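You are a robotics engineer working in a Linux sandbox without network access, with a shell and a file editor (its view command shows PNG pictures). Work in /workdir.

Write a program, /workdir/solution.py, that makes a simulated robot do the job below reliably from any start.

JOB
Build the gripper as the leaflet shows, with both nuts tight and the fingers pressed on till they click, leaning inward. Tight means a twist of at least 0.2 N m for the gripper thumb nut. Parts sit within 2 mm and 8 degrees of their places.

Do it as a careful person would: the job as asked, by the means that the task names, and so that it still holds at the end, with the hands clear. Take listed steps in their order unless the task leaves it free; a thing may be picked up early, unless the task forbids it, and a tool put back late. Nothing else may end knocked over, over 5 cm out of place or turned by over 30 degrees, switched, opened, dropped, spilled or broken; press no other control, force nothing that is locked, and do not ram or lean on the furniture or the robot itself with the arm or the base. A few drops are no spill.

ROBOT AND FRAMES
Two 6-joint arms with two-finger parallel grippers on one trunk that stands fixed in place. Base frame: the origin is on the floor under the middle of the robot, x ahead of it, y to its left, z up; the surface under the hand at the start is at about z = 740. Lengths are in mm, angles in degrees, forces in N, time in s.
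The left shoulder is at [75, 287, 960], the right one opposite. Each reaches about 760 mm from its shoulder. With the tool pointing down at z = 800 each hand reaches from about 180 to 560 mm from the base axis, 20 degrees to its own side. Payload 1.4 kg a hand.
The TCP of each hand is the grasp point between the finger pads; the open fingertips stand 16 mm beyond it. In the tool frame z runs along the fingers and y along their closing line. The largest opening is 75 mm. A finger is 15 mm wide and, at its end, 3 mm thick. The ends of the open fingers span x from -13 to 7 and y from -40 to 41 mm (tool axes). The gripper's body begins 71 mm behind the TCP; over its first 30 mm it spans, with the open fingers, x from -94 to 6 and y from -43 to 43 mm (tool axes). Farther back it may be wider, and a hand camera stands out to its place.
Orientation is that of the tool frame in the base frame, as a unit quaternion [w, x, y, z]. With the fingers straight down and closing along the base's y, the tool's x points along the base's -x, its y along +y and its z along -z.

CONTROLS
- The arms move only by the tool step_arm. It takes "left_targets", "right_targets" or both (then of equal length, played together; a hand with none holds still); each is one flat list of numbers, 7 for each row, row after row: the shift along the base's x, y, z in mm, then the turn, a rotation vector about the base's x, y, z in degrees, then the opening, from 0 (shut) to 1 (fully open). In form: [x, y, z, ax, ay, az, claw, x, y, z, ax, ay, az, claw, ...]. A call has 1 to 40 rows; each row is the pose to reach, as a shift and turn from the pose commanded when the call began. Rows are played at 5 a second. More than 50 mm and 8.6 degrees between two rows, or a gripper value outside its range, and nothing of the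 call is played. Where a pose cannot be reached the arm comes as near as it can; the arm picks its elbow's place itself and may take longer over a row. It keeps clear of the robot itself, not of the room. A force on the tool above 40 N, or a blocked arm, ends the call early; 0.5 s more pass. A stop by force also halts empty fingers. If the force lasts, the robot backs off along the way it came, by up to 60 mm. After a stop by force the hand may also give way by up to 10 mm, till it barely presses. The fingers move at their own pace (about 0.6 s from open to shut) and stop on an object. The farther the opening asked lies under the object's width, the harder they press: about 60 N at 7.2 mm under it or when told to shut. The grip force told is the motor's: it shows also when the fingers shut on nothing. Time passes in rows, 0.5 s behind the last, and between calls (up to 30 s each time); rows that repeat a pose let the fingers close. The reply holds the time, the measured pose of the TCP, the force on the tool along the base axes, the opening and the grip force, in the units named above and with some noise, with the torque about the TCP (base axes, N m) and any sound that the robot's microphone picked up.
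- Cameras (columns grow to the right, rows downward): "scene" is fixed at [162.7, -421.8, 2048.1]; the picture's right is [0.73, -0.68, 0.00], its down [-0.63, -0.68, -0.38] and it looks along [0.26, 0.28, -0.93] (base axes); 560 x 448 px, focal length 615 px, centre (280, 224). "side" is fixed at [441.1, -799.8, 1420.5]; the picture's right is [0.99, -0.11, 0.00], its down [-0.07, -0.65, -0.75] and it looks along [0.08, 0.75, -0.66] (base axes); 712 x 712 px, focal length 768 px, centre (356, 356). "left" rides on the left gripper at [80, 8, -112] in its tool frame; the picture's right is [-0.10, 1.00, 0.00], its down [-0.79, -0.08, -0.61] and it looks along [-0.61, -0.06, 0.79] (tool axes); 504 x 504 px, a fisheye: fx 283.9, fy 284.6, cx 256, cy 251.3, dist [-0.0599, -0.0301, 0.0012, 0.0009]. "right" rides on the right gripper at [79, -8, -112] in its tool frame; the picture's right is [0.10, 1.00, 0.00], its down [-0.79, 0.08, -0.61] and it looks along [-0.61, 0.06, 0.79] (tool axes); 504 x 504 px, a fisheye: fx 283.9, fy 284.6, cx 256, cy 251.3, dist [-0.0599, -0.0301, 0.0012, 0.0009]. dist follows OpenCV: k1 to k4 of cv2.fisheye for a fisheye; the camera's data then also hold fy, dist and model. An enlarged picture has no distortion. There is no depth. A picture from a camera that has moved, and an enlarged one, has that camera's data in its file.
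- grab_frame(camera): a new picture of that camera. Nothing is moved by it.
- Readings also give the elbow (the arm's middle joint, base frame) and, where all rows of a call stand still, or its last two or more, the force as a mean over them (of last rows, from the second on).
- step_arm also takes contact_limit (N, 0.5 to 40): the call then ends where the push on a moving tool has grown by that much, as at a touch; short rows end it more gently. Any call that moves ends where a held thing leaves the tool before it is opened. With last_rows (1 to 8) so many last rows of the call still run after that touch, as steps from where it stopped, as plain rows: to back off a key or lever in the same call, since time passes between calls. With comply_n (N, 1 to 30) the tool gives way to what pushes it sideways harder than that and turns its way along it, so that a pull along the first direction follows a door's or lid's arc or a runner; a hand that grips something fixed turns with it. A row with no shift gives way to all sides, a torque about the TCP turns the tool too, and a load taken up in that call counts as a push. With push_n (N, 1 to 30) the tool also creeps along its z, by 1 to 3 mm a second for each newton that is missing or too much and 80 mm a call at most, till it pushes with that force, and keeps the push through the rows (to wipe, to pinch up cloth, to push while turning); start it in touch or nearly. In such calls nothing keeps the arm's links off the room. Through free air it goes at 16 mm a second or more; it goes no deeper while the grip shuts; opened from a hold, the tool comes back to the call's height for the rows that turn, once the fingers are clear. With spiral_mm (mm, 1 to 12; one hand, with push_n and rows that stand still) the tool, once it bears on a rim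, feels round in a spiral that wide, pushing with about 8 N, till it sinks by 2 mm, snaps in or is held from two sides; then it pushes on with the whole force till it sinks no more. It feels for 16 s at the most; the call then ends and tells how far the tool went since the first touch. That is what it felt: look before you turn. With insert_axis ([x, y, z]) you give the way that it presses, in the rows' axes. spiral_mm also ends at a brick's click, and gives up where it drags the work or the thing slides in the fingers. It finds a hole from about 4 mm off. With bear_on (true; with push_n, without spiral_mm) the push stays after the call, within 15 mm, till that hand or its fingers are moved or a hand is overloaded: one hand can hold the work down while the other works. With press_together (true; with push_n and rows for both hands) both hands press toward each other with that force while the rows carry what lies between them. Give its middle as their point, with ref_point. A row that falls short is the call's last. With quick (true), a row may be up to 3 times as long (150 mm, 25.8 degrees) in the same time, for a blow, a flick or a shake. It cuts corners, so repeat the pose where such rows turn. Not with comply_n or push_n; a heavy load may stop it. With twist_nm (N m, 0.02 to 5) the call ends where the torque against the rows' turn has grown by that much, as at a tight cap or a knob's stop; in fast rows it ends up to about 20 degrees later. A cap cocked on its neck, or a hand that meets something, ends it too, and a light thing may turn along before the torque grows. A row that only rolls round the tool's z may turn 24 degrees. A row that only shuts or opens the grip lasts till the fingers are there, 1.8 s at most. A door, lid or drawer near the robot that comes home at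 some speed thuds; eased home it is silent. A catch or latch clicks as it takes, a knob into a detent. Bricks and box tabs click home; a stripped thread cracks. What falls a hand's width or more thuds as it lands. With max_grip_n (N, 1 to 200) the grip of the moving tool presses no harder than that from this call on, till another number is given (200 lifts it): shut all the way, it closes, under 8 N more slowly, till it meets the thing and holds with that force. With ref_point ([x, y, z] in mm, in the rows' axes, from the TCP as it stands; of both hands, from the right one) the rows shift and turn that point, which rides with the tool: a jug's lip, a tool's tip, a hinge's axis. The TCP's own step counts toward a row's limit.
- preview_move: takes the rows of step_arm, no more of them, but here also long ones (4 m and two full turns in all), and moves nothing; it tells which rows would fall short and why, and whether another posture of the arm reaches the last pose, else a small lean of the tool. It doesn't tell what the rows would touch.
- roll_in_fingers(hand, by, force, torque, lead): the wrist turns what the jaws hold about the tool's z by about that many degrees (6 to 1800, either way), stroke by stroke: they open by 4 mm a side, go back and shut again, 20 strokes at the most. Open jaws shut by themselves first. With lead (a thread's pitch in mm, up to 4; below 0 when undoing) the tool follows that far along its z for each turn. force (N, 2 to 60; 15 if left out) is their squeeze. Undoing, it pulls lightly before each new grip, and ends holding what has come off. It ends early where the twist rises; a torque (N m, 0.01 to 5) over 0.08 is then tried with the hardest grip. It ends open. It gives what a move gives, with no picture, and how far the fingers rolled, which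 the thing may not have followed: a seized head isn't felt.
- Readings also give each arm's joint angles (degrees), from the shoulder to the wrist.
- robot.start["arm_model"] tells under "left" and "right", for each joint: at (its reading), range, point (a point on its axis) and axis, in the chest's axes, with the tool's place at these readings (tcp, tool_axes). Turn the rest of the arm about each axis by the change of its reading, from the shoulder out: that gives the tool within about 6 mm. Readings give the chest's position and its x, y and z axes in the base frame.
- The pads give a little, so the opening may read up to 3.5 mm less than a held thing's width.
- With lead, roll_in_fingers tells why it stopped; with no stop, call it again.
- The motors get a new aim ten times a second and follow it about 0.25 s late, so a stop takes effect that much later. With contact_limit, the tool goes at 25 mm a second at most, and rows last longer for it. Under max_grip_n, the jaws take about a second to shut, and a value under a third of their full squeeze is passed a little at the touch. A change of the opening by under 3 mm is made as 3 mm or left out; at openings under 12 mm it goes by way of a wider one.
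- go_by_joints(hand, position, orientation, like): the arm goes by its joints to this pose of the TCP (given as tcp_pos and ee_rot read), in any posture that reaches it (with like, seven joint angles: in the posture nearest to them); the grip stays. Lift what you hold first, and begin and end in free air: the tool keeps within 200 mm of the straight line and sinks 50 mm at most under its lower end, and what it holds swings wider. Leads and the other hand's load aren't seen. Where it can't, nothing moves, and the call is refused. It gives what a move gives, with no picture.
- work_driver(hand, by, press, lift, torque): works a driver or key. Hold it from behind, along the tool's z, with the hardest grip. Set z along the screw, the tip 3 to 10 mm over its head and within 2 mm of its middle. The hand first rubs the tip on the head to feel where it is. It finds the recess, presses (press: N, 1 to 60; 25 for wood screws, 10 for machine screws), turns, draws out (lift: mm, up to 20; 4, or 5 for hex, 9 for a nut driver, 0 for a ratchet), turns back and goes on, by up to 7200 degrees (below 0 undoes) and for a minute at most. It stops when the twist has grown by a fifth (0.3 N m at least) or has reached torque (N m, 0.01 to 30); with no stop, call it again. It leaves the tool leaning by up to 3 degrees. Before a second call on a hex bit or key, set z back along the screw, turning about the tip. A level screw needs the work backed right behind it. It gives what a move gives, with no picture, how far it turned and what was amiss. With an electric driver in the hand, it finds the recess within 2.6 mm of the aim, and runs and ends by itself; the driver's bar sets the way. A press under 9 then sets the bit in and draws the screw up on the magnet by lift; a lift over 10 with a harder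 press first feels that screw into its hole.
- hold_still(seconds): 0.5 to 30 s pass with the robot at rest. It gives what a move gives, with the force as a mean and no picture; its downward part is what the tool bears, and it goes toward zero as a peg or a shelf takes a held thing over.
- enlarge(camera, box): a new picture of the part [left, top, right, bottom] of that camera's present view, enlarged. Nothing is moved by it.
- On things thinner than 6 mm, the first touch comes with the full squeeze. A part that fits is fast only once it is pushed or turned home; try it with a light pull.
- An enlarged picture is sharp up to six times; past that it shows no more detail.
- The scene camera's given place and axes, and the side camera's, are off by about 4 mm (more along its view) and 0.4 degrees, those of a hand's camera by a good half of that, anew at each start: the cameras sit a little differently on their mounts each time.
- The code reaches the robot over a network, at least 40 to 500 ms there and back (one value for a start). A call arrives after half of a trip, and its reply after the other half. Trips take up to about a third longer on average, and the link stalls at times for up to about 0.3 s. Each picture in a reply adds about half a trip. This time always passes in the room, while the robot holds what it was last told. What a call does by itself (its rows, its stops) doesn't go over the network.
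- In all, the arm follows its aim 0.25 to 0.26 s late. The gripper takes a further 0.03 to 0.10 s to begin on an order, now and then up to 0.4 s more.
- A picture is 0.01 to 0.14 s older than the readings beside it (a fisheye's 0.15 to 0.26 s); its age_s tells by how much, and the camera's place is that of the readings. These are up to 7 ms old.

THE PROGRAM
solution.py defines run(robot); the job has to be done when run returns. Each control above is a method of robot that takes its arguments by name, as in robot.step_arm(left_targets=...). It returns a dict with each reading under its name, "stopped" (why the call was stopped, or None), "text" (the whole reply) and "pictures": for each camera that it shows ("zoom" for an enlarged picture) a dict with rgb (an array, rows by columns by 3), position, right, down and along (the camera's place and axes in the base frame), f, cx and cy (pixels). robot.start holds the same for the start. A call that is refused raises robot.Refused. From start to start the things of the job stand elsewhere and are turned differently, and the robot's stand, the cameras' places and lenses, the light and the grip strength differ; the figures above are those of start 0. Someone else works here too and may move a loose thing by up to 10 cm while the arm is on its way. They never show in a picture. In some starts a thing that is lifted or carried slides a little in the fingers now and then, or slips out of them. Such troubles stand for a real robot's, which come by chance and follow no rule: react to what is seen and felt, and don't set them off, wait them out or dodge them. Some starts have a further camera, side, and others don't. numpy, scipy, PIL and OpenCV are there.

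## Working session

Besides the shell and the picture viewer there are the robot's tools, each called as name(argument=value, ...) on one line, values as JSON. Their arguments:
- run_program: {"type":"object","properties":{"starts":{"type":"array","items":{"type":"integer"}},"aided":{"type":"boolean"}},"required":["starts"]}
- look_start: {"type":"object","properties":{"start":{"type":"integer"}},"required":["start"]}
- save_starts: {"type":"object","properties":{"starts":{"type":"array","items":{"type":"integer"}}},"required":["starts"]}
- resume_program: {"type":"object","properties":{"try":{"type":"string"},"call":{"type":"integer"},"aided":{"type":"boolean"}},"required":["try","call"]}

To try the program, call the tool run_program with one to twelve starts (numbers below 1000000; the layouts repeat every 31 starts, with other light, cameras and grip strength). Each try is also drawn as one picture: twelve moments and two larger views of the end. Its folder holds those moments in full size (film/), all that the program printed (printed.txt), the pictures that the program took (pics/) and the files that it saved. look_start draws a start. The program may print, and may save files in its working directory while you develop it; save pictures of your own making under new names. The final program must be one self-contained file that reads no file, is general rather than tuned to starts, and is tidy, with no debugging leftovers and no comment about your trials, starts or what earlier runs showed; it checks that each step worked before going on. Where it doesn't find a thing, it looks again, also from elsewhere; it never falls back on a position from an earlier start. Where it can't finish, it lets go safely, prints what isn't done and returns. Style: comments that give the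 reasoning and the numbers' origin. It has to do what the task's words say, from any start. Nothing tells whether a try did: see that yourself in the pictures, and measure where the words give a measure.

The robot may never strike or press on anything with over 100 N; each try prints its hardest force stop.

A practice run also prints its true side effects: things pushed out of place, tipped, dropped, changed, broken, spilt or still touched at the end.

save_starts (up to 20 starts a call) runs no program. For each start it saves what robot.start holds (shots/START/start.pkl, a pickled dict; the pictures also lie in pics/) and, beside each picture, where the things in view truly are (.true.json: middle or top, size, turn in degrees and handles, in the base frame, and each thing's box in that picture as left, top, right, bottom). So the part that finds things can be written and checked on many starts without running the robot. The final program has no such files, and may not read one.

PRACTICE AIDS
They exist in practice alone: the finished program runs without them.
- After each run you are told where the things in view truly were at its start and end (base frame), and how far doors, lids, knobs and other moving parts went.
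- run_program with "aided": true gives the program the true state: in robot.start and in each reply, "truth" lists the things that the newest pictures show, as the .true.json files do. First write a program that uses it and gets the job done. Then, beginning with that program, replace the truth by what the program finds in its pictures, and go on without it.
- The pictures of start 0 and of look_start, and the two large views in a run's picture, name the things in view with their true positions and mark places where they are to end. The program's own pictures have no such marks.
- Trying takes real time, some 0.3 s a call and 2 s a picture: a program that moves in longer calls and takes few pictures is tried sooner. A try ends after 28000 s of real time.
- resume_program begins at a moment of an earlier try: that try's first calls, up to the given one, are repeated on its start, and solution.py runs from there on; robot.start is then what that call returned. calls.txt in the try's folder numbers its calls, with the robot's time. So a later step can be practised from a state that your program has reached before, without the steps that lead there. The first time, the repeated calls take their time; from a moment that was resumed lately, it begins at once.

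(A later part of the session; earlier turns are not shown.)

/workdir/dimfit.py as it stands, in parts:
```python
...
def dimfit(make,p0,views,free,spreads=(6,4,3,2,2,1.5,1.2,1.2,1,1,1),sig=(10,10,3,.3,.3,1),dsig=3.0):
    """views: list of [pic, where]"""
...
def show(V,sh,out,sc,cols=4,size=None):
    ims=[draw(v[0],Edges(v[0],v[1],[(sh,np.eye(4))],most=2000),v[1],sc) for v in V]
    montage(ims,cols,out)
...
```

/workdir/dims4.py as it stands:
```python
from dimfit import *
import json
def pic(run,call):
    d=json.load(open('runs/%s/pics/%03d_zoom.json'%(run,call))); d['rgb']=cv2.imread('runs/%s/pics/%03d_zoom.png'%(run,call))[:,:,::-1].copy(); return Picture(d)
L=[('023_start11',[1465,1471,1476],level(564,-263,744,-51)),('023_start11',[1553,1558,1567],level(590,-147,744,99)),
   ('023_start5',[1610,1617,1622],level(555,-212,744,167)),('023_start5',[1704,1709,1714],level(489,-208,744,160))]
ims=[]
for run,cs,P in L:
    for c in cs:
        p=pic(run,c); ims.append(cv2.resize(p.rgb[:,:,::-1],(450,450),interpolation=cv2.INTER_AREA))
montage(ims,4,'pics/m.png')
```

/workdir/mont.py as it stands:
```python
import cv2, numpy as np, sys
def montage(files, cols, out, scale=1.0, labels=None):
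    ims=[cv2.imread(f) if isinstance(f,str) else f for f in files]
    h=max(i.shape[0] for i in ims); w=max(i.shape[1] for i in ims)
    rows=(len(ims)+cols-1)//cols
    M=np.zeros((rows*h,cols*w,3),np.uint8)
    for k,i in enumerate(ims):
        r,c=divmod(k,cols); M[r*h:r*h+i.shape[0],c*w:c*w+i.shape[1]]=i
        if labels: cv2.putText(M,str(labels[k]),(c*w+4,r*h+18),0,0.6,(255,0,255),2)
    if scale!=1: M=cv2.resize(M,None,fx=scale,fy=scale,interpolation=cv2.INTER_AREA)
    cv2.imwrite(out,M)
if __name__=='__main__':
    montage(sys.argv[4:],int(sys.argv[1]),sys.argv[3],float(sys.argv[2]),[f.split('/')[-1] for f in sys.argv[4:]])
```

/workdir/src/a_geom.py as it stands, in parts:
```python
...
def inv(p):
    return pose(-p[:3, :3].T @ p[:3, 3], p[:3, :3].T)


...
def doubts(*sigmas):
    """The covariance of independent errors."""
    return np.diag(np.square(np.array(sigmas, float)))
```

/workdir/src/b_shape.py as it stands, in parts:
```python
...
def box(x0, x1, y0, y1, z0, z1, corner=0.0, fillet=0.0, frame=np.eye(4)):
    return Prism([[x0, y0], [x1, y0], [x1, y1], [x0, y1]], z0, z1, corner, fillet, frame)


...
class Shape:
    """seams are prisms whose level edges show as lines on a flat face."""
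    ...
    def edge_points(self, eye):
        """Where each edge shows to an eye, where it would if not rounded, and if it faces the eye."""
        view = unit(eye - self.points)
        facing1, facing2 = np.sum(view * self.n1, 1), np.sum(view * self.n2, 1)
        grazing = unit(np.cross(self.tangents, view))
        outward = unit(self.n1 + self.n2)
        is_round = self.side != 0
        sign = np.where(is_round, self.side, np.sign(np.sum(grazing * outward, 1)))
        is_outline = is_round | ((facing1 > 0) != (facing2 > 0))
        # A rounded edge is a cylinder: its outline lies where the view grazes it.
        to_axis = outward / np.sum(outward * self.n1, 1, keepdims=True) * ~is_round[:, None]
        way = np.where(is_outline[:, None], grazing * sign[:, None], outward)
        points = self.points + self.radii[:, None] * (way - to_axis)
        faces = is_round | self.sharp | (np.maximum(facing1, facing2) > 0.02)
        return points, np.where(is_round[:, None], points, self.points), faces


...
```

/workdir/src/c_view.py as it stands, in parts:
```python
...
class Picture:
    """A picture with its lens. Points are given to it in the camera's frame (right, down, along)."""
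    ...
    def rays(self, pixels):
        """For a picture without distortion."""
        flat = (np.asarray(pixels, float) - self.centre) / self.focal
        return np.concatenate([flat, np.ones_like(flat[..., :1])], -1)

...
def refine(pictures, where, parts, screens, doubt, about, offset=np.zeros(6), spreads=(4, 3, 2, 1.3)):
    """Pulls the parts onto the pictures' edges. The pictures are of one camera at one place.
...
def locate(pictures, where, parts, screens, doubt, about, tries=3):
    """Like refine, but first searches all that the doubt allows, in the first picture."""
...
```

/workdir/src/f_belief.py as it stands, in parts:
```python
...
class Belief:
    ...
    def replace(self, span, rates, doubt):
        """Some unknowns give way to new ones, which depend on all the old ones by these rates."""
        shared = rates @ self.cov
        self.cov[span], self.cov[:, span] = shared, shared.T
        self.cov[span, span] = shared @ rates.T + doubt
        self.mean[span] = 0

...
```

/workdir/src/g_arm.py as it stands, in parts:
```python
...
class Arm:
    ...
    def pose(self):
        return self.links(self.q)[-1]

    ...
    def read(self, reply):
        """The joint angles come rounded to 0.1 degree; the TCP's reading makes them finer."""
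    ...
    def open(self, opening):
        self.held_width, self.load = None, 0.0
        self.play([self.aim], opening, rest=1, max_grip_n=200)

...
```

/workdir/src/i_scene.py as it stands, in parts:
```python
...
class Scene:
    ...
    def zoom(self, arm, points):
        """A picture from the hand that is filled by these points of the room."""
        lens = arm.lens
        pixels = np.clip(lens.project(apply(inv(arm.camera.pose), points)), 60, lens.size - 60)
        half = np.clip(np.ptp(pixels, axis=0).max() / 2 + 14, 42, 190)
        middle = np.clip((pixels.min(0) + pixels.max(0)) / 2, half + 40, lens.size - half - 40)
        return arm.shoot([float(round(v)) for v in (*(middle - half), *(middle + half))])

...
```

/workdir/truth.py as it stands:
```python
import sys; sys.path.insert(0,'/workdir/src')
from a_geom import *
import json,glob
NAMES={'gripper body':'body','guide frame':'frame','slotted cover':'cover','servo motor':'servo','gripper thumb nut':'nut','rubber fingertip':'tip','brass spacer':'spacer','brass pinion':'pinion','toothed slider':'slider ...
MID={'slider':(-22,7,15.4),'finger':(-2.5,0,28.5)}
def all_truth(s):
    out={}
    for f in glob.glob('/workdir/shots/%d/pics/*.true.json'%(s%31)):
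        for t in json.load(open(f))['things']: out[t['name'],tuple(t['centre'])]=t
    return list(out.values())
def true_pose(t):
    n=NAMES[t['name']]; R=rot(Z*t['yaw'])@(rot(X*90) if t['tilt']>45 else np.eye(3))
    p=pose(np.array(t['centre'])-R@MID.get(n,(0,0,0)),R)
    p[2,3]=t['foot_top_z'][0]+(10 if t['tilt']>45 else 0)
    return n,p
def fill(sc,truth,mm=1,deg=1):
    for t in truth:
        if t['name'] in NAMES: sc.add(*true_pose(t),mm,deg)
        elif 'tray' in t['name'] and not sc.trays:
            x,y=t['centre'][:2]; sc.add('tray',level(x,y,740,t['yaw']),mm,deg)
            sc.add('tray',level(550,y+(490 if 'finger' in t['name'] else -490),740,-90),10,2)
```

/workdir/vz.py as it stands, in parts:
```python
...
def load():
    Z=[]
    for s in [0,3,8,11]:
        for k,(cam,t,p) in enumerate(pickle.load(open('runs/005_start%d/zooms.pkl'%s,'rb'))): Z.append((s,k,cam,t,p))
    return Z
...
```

View /workdir/pics/m.png

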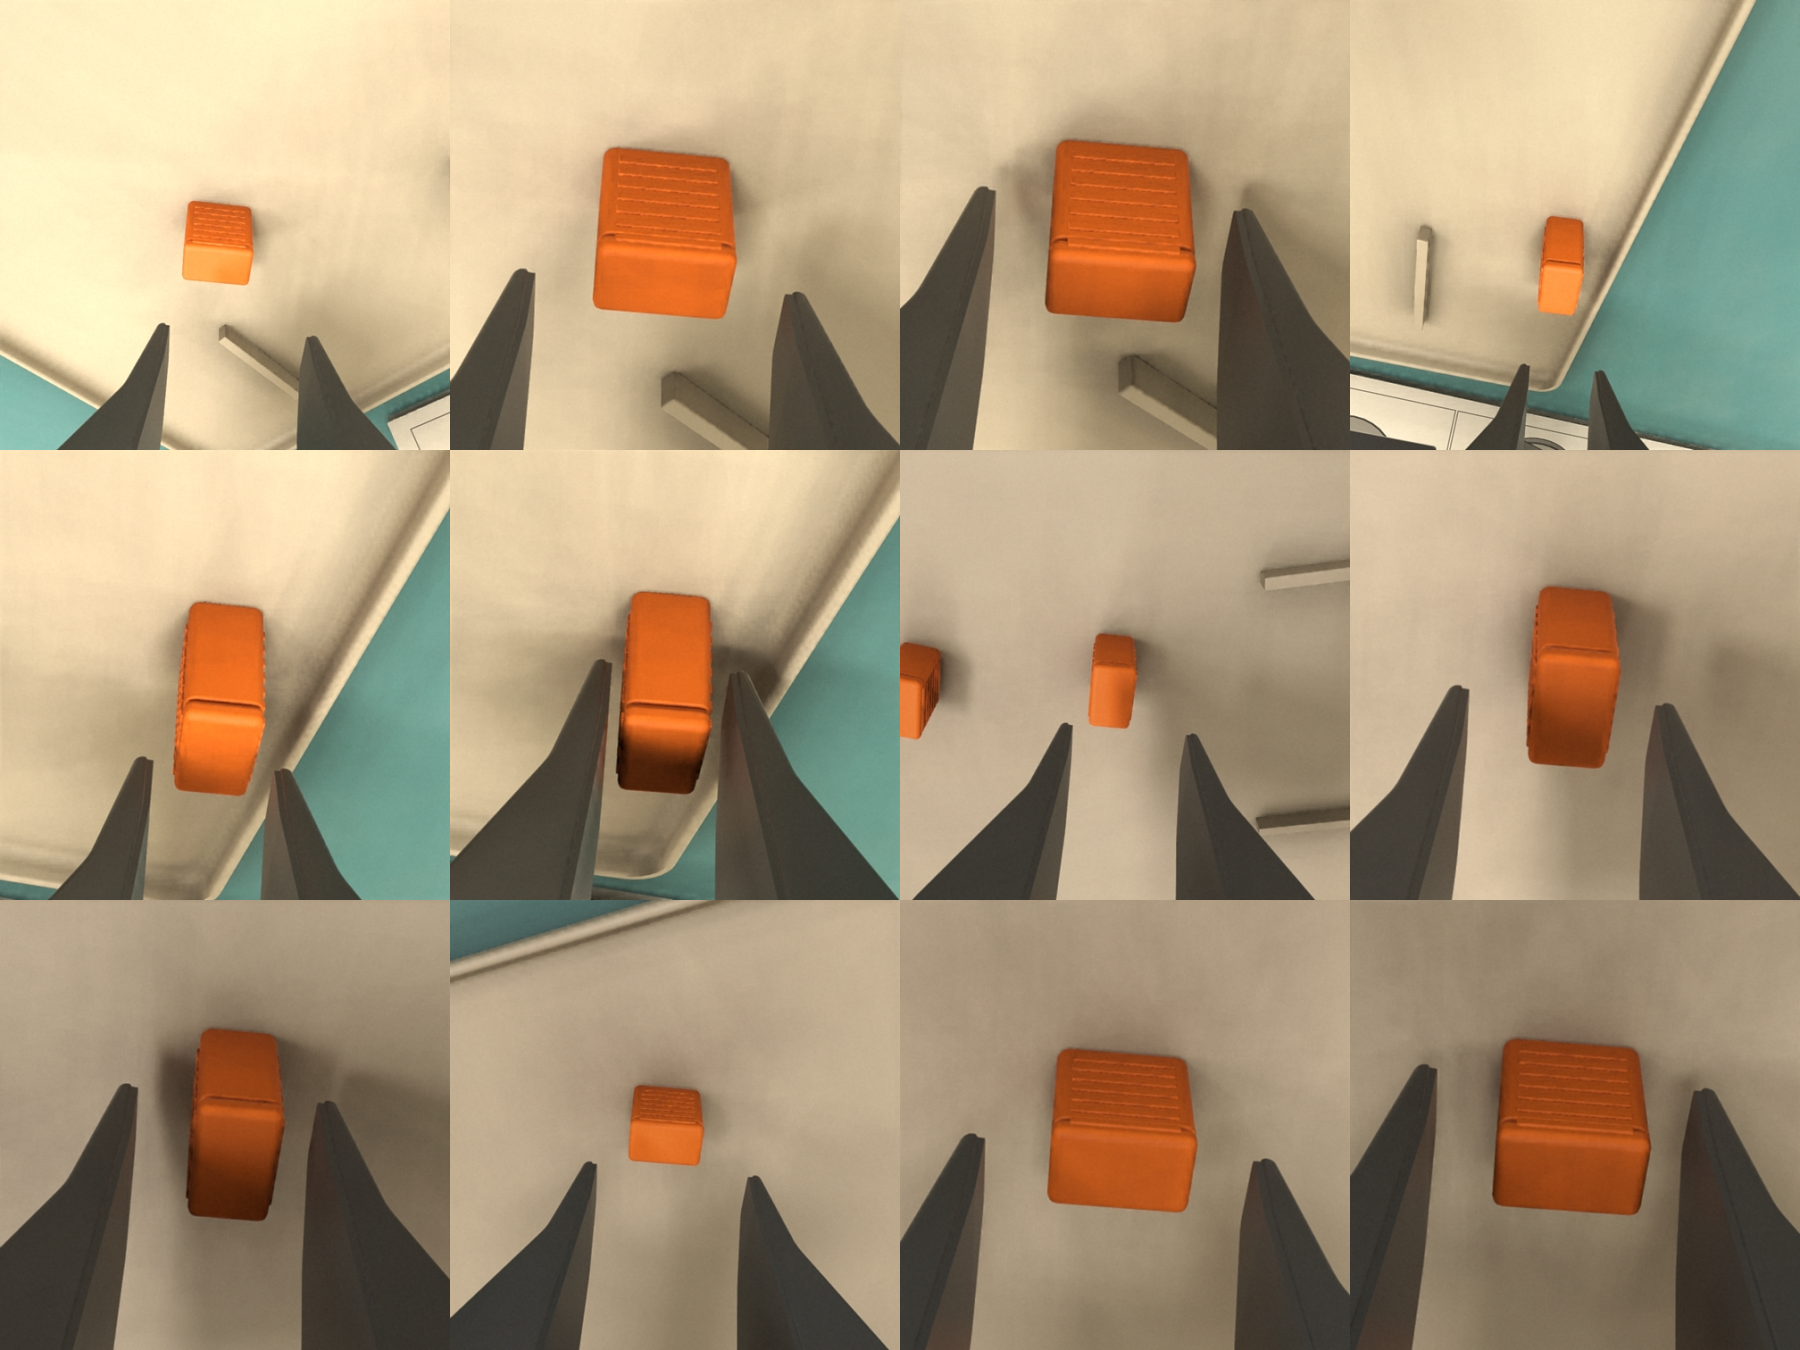

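```bash
cd /workdir && python - <<'E'
import re
s=open('src/b_shape.py').read()
s=s.replace("""        faces = is_round | self.sharp | (np.maximum(facing1, facing2) > 0.02)
""","""        # Within the outline, a well rounded edge shows only as a gleam, whose place shifts.
        faces = is_round | self.sharp | ((np.maximum(facing1, facing2) > 0.02)
                                         & (is_outline | (self.radii < 1.1)))
""")
open('src/b_shape.py','w').write(s)
E
cat >> dims4.py <<'E'
def tip(p): return Shape([box(-p['x'],p['x'],-p['y'],p['y'],0,p['h'],p['r'],p['r']),box(-p['rx'],p['rx'],-8,8,2,23,0,0)],seams=[box(-p['x'],p['x'],-p['y'],p['y'],p['g'],p['g']+.01,p['r'])],pitch=1.5)
def tip2(p): return Shape([box(-p['x'],p['x'],-p['y'],p['y'],0,p['h'],p['r'],p['r'])],seams=[box(-p['x'],p['x'],-p['y'],p['y'],p['g'],p['g']+.01,p['r'])],pitch=1.5)
for make,p0,free in((tip2,dict(x=6.2,y=10.5,h=26,r=1.5,g=23),['x','h','r','g']),):
  V=[]
  for run,cs,P in L:
    for c in cs:
        p=pic(run,c); w=inv(p.told)@P; sh=make(p0)
        f=locate([p],w@pose(sh.middle),[(sh,pose(-sh.middle))],[],doubts(12,12,12,3,3,4),np.zeros(3),tries=6); V.append([p,f.where@pose(-sh.middle)])
  import dimfit as D; D.coarse=lambda a,b,c:b
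  p,sh=dimfit(make,p0,V,free,sig=(10,10,10,2,2,3),spreads=(4,3,3,2,2,1.5,1.2,1.2,1,1,1))
  show(V,sh,'pics/m.png',1.5,6)
E
python dims4.py
```

```text
x=6.47(0.02) h=24.85(0.18) r=2.47(0.16) g=22.32(0.23) q [0.8  0.75 0.81 0.74 0.69 0.82 0.78 0.61 0.61 0.76 0.75 0.79]
```

View /workdir/pics/m.png

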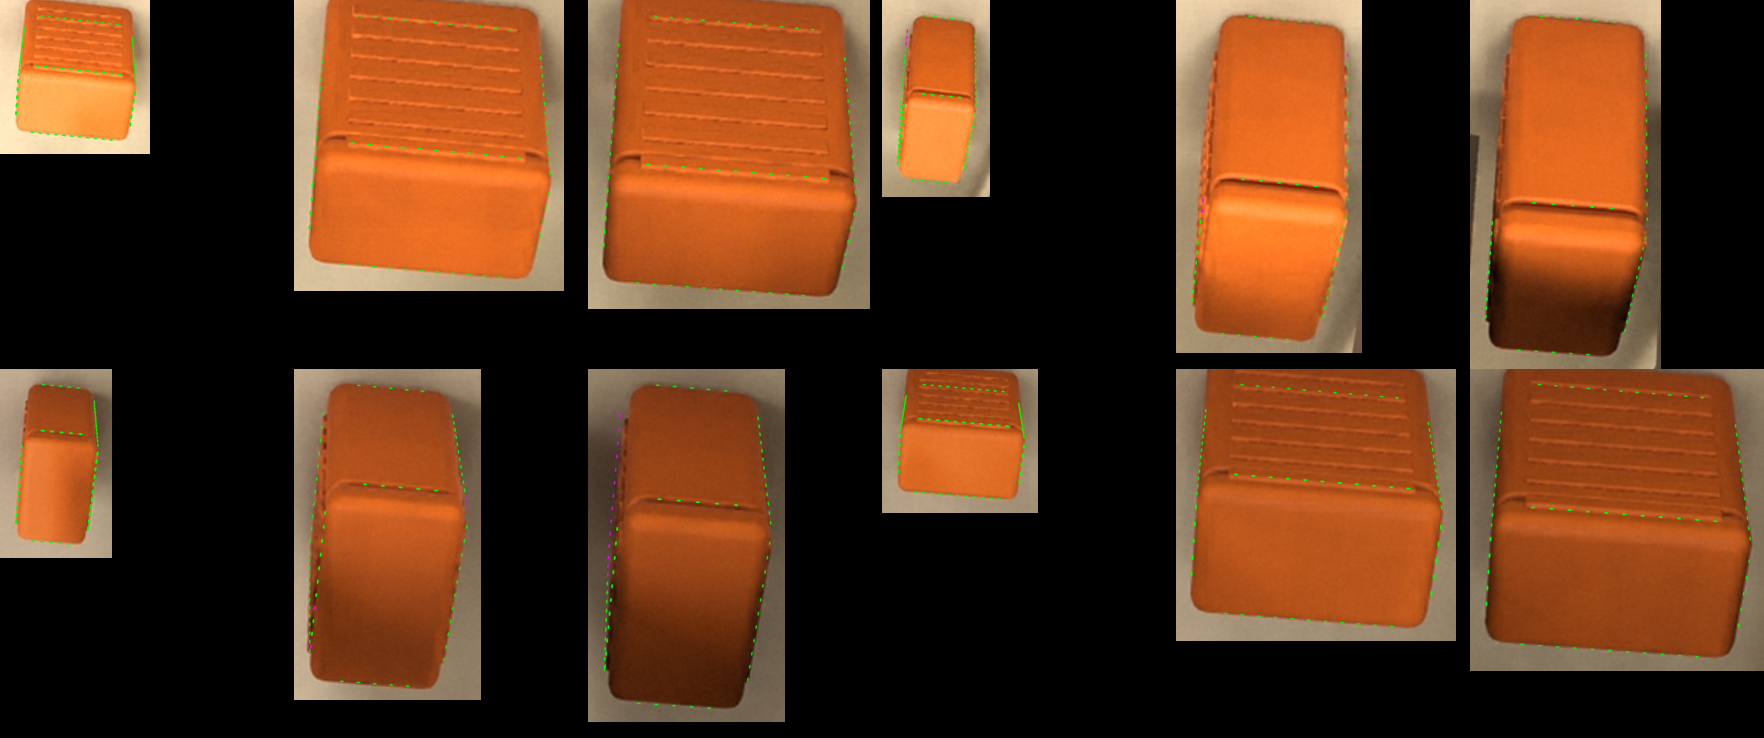

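```bash
cd /workdir && python - <<'E'
from truth import *
for t in all_truth(11):
    if 'tip' in t['name'] or 'nut' in t['name'] or 'finger' in t['name']: print(t['name'],t['size'],t['foot_top_z'])
E
cat > dims5.py <<'E'
exec(open('dims4.py').read().split("ims=[]")[0])
def plain(p): return Shape([box(-p['x'],p['x'],-p['y'],p['y'],0,p['h'],p['r'],p['r'])],pitch=1.5)
def tip(p): return Shape([box(-p['x'],p['x'],-p['y'],p['y'],0,p['h'],p['r'],p['r']),box(-p['rx'],p['rx'],-p['ry'],p['ry'],p['z0'],p['z1'])],seams=[box(-p['x'],p['x'],-p['y'],p['y'],p['g'],p['g']+.01,p['r'])],pitch=1.5)
p0=dict(x=6.1,y=10.4,h=26,r=1.3,g=23,rx=6.7,ry=8,z0=3,z1=23)
V=[]
for run,cs,P in L:
    for c in cs[1:]:
        p=pic(run,c); w=inv(p.told)@P; sh=plain(p0)
        q=Picture(dict(rgb=p.rgb,right=X,down=Y,along=Z,position=[0,0,0],f=p.focal[0],cx=p.centre[0]+.5,cy=p.centre[1]+.5))
        f=p.rgb.astype(float); m=((f[...,0]>1.7*f[...,1])*200).astype(np.uint8); q.rgb=np.dstack([m]*3)
        f=locate([q],w@pose(sh.middle),[(sh,pose(-sh.middle))],[],doubts(12,12,12,3,3,4),np.zeros(3),tries=6); V.append([p,f.where@pose(-sh.middle)])
import dimfit as D; D.coarse=lambda a,b,c:b
p,sh=dimfit(tip,p0,V,['x','y','r','g','rx','ry','z0','z1'],sig=(10,10,10,2,2,3),spreads=(3,3,2,2,1.5,1.2,1.2,1,1,1),dsig=.7)
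show(V,sh,'pics/m.png',2,4)
E
python dims5.py
```

```text
rubber fingertip [13.0, 21.0, 26.0] [744.0, 770.0]
rubber fingertip [13.0, 21.0, 26.0] [744.0, 770.0]
gripper thumb nut [26.0, 26.0, 14.0] [744.0, 758.0]
gripper finger [23.0, 20.0, 57.0] [744.0, 764.0]
gripper thumb nut [26.0, 26.0, 14.0] [744.0, 758.0]
gripper finger [23.0, 20.0, 57.0] [744.0, 801.0]
gripper finger tray [240.0, 250.0, 12.0] [740.0, 752.0]
x=6.18(0.03) y=9.83(0.05) r=2.56(0.13) g=23.37(0.11) rx=6.91(0.04) ry=8.13(0.05) z0=2.94(0.09) z1=23.01(0.12) q [0.58 0.58 0.39 0.51 0.34 0.39 0.61 0.63]
```

View /workdir/pics/m.png

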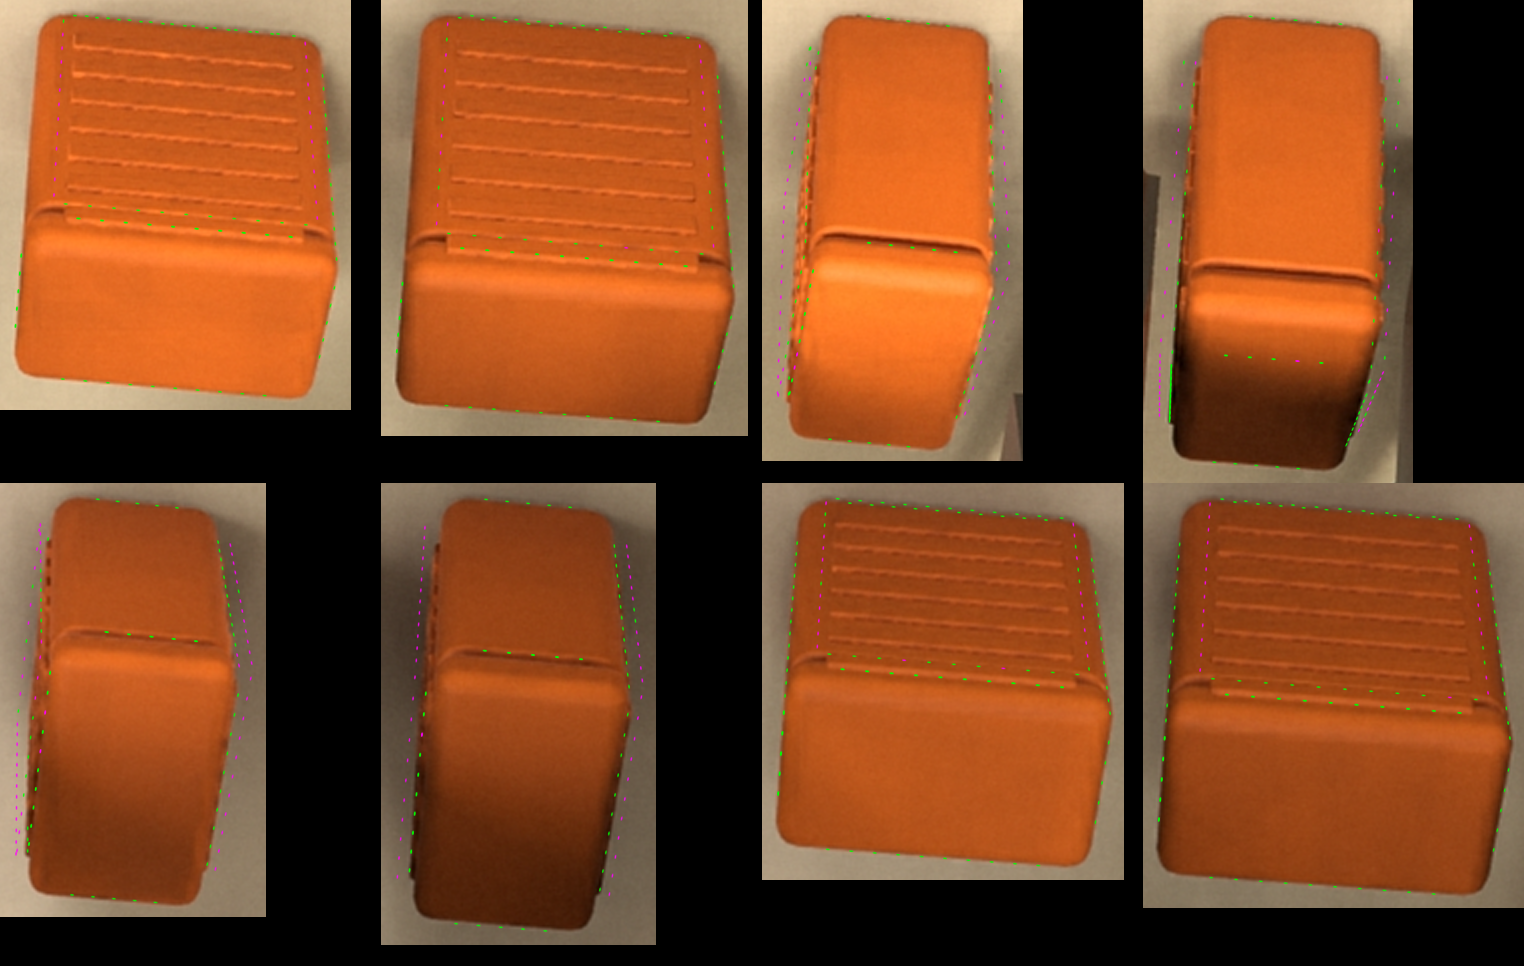

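```bash
cd /workdir && cat > dims6.py <<'E'
exec(open('dims5.py').read().split("V=[]")[0])
def tip(p): return Shape([box(-p['x'],p['x'],-p['y'],p['y'],0,p['h'],p['r'],p['r']),box(-p['rx'],p['rx'],-8.3,8.3,3.5,23.4,1.15,1.15)],[box(-3.2,3.2,-7.2,7.2,0,21)],seams=[box(-p['x'],p['x'],-p['y'],p['y'],p['g'],p['g']+.01,p['r'])],pitch=1.5)
p0=dict(x=6.5,y=10.5,h=26,r=1.5,g=22.6,rx=6.9)
V=[]
for run,cs,P in L:
    for c in cs:
        p=pic(run,c); w=inv(p.told)@P; sh=tip(p0)
        q=Picture(dict(rgb=p.rgb,right=X,down=Y,along=Z,position=[0,0,0],f=p.focal[0],cx=p.centre[0]+.5,cy=p.centre[1]+.5))
        f=p.rgb.astype(float); m=((f[...,0]>1.45*f[...,1])*200).astype(np.uint8); q.rgb=np.dstack([m]*3)
        f=locate([q],w@pose(sh.middle),[(sh,pose(-sh.middle))],[],doubts(12,12,12,3,3,4),np.zeros(3),tries=6)
        f=refine([p],f.where,[(sh,pose(-sh.middle))],[],doubts(3,3,3,3,3,3),np.zeros(3),spreads=(4,3,3,2,2,1.3)); V.append([p,f.where@pose(-sh.middle)])
import dimfit as D; D.coarse=lambda a,b,c:b
p,sh=dimfit(tip,p0,V,['x','r','g','rx'],sig=(10,10,10,2,2,3),spreads=(3,3,2,2,1.5,1.2,1.2,1,1,1),dsig=.3)
show(V,sh,'pics/m.png',1.4,6)
for i,P,pts in((3,L[1][2],[(74,237),(71,322)]),(6,L[2][2],[(365,127),(449,120),(365,370)])):
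    pc,w=V[i]; cam=P@inv(w); r=pc.rays(np.array(pts)*pc.size[0]/450)@cam[:3,:3].T
    print(cam[:3,3]+r*((752-cam[2,3])/r[:,2:]))
E
python dims6.py
```

```text
x=6.61(0.01) r=1.77(0.08) g=22.85(0.10) rx=6.72(0.02) q [0.63 0.66 0.65 0.69 0.68 0.74 0.76 0.61 0.52 0.67 0.74 0.72]
[[ 595.53 -192.68  752.  ]
 [ 639.54 -192.74  752.  ]]
[[ 602.9  -186.81  752.  ]
 [ 626.7  -187.74  752.  ]
 [ 606.5  -282.82  752.  ]]
```

```bash
cd /workdir && python - <<'E'
import pickle,numpy as np,json,glob,cv2
for s in range(31):
    st=pickle.load(open('shots/%d/start.pkl'%s,'rb'))
    for c in ('scene','side'):
        d=st['pictures'][c]
        if 'dist' in d or 'model' in d or s==0: print(s,c,{k:v for k,v in d.items() if k!='rgb'})
print([k for k in st])
import collections
print(collections.Counter(cv2.imread(f).shape for f in glob.glob('runs/00[1-3]*/pics/*zoom.png')+glob.glob('runs/023_start5/pics/1*zoom.png')))
E
grep -h ' q 0' runs/023_start{5,11}/log.txt | awk '{k=$5 ($7=="held"?"H":""); for(i=1;i<=NF;i++) if($i=="q") q=$(i+1); n[k]++; s[k]+=q; if(!(k in m)||q<m[k]) m[k]=q} END{for(k in n) printf "%s n%d mean %.2f min %.2f\n",k,n[k],s[k]/n[k],m[k]}' | sort | paste - - -
```

```text
0 scene {'position': array([ 162.7, -421.8, 2048.1]), 'right': array([ 0.7294, -0.6841,  0.    ]), 'down': array([-0.6333, -0.6753, -0.378 ]), 'along': array([ 0.2586,  0.2757, -0.9258]), 'f': 615.4, 'cx': 280.0, 'cy': 224.0, 'age_s': 0.107}
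0 side {'position': array([ 441.1, -799.8, 1420.5]), 'right': array([ 0.9937, -0.1119,  0.    ]), 'down': array([-0.0736, -0.6541, -0.7528]), 'along': array([ 0.0842,  0.7481, -0.6582]), 'f': 767.9, 'cx': 356.0, 'cy': 356.0, 'age_s': 0.101}
['stopped', 'text', 'time_s', 'left_tcp_pos', 'left_ee_rot', 'left_wrist_force', 'left_wrist_torque', 'left_width', 'left_gripper_force', 'left_joint angles', 'left_elbow', 'right_tcp_pos', 'right_ee_rot', 'right_wrist_force', 'right_wrist_torque', 'right_width', 'right_gripper_force', 'right_joint angles', 'right_elbow', 'chest position', 'chest axes', 'pictures', 'arm_model']
Counter({(504, 504, 3): 99, (448, 560, 3): 7, (712, 712, 3): 3})
body n223 mean 0.64 min 0.35	bodyH n4 mean 0.74 min 0.72	cover n12 mean 0.73 min 0.69
coverH n15 mean 0.75 min 0.64	finger n49 mean 0.66 min 0.46	fingerH n30 mean 0.62 min 0.47
frame n20 mean 0.75 min 0.70	frameH n29 mean 0.70 min 0.67	nut n48 mean 0.73 min 0.63
nutH n20 mean 0.67 min 0.64	pinion n6 mean 0.70 min 0.63	pinionH n10 mean 0.73 min 0.65
servo n10 mean 0.71 min 0.54	servoH n11 mean 0.73 min 0.63	slider n24 mean 0.62 min 0.46
sliderH n22 mean 0.68 min 0.55	spacer n12 mean 0.71 min 0.68	spacerH n20 mean 0.74 min 0.58
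tip n16 mean 0.71 min 0.55	tipH n29 mean 0.79 min 0.63	tray n8 mean 0.64 min 0.59
```

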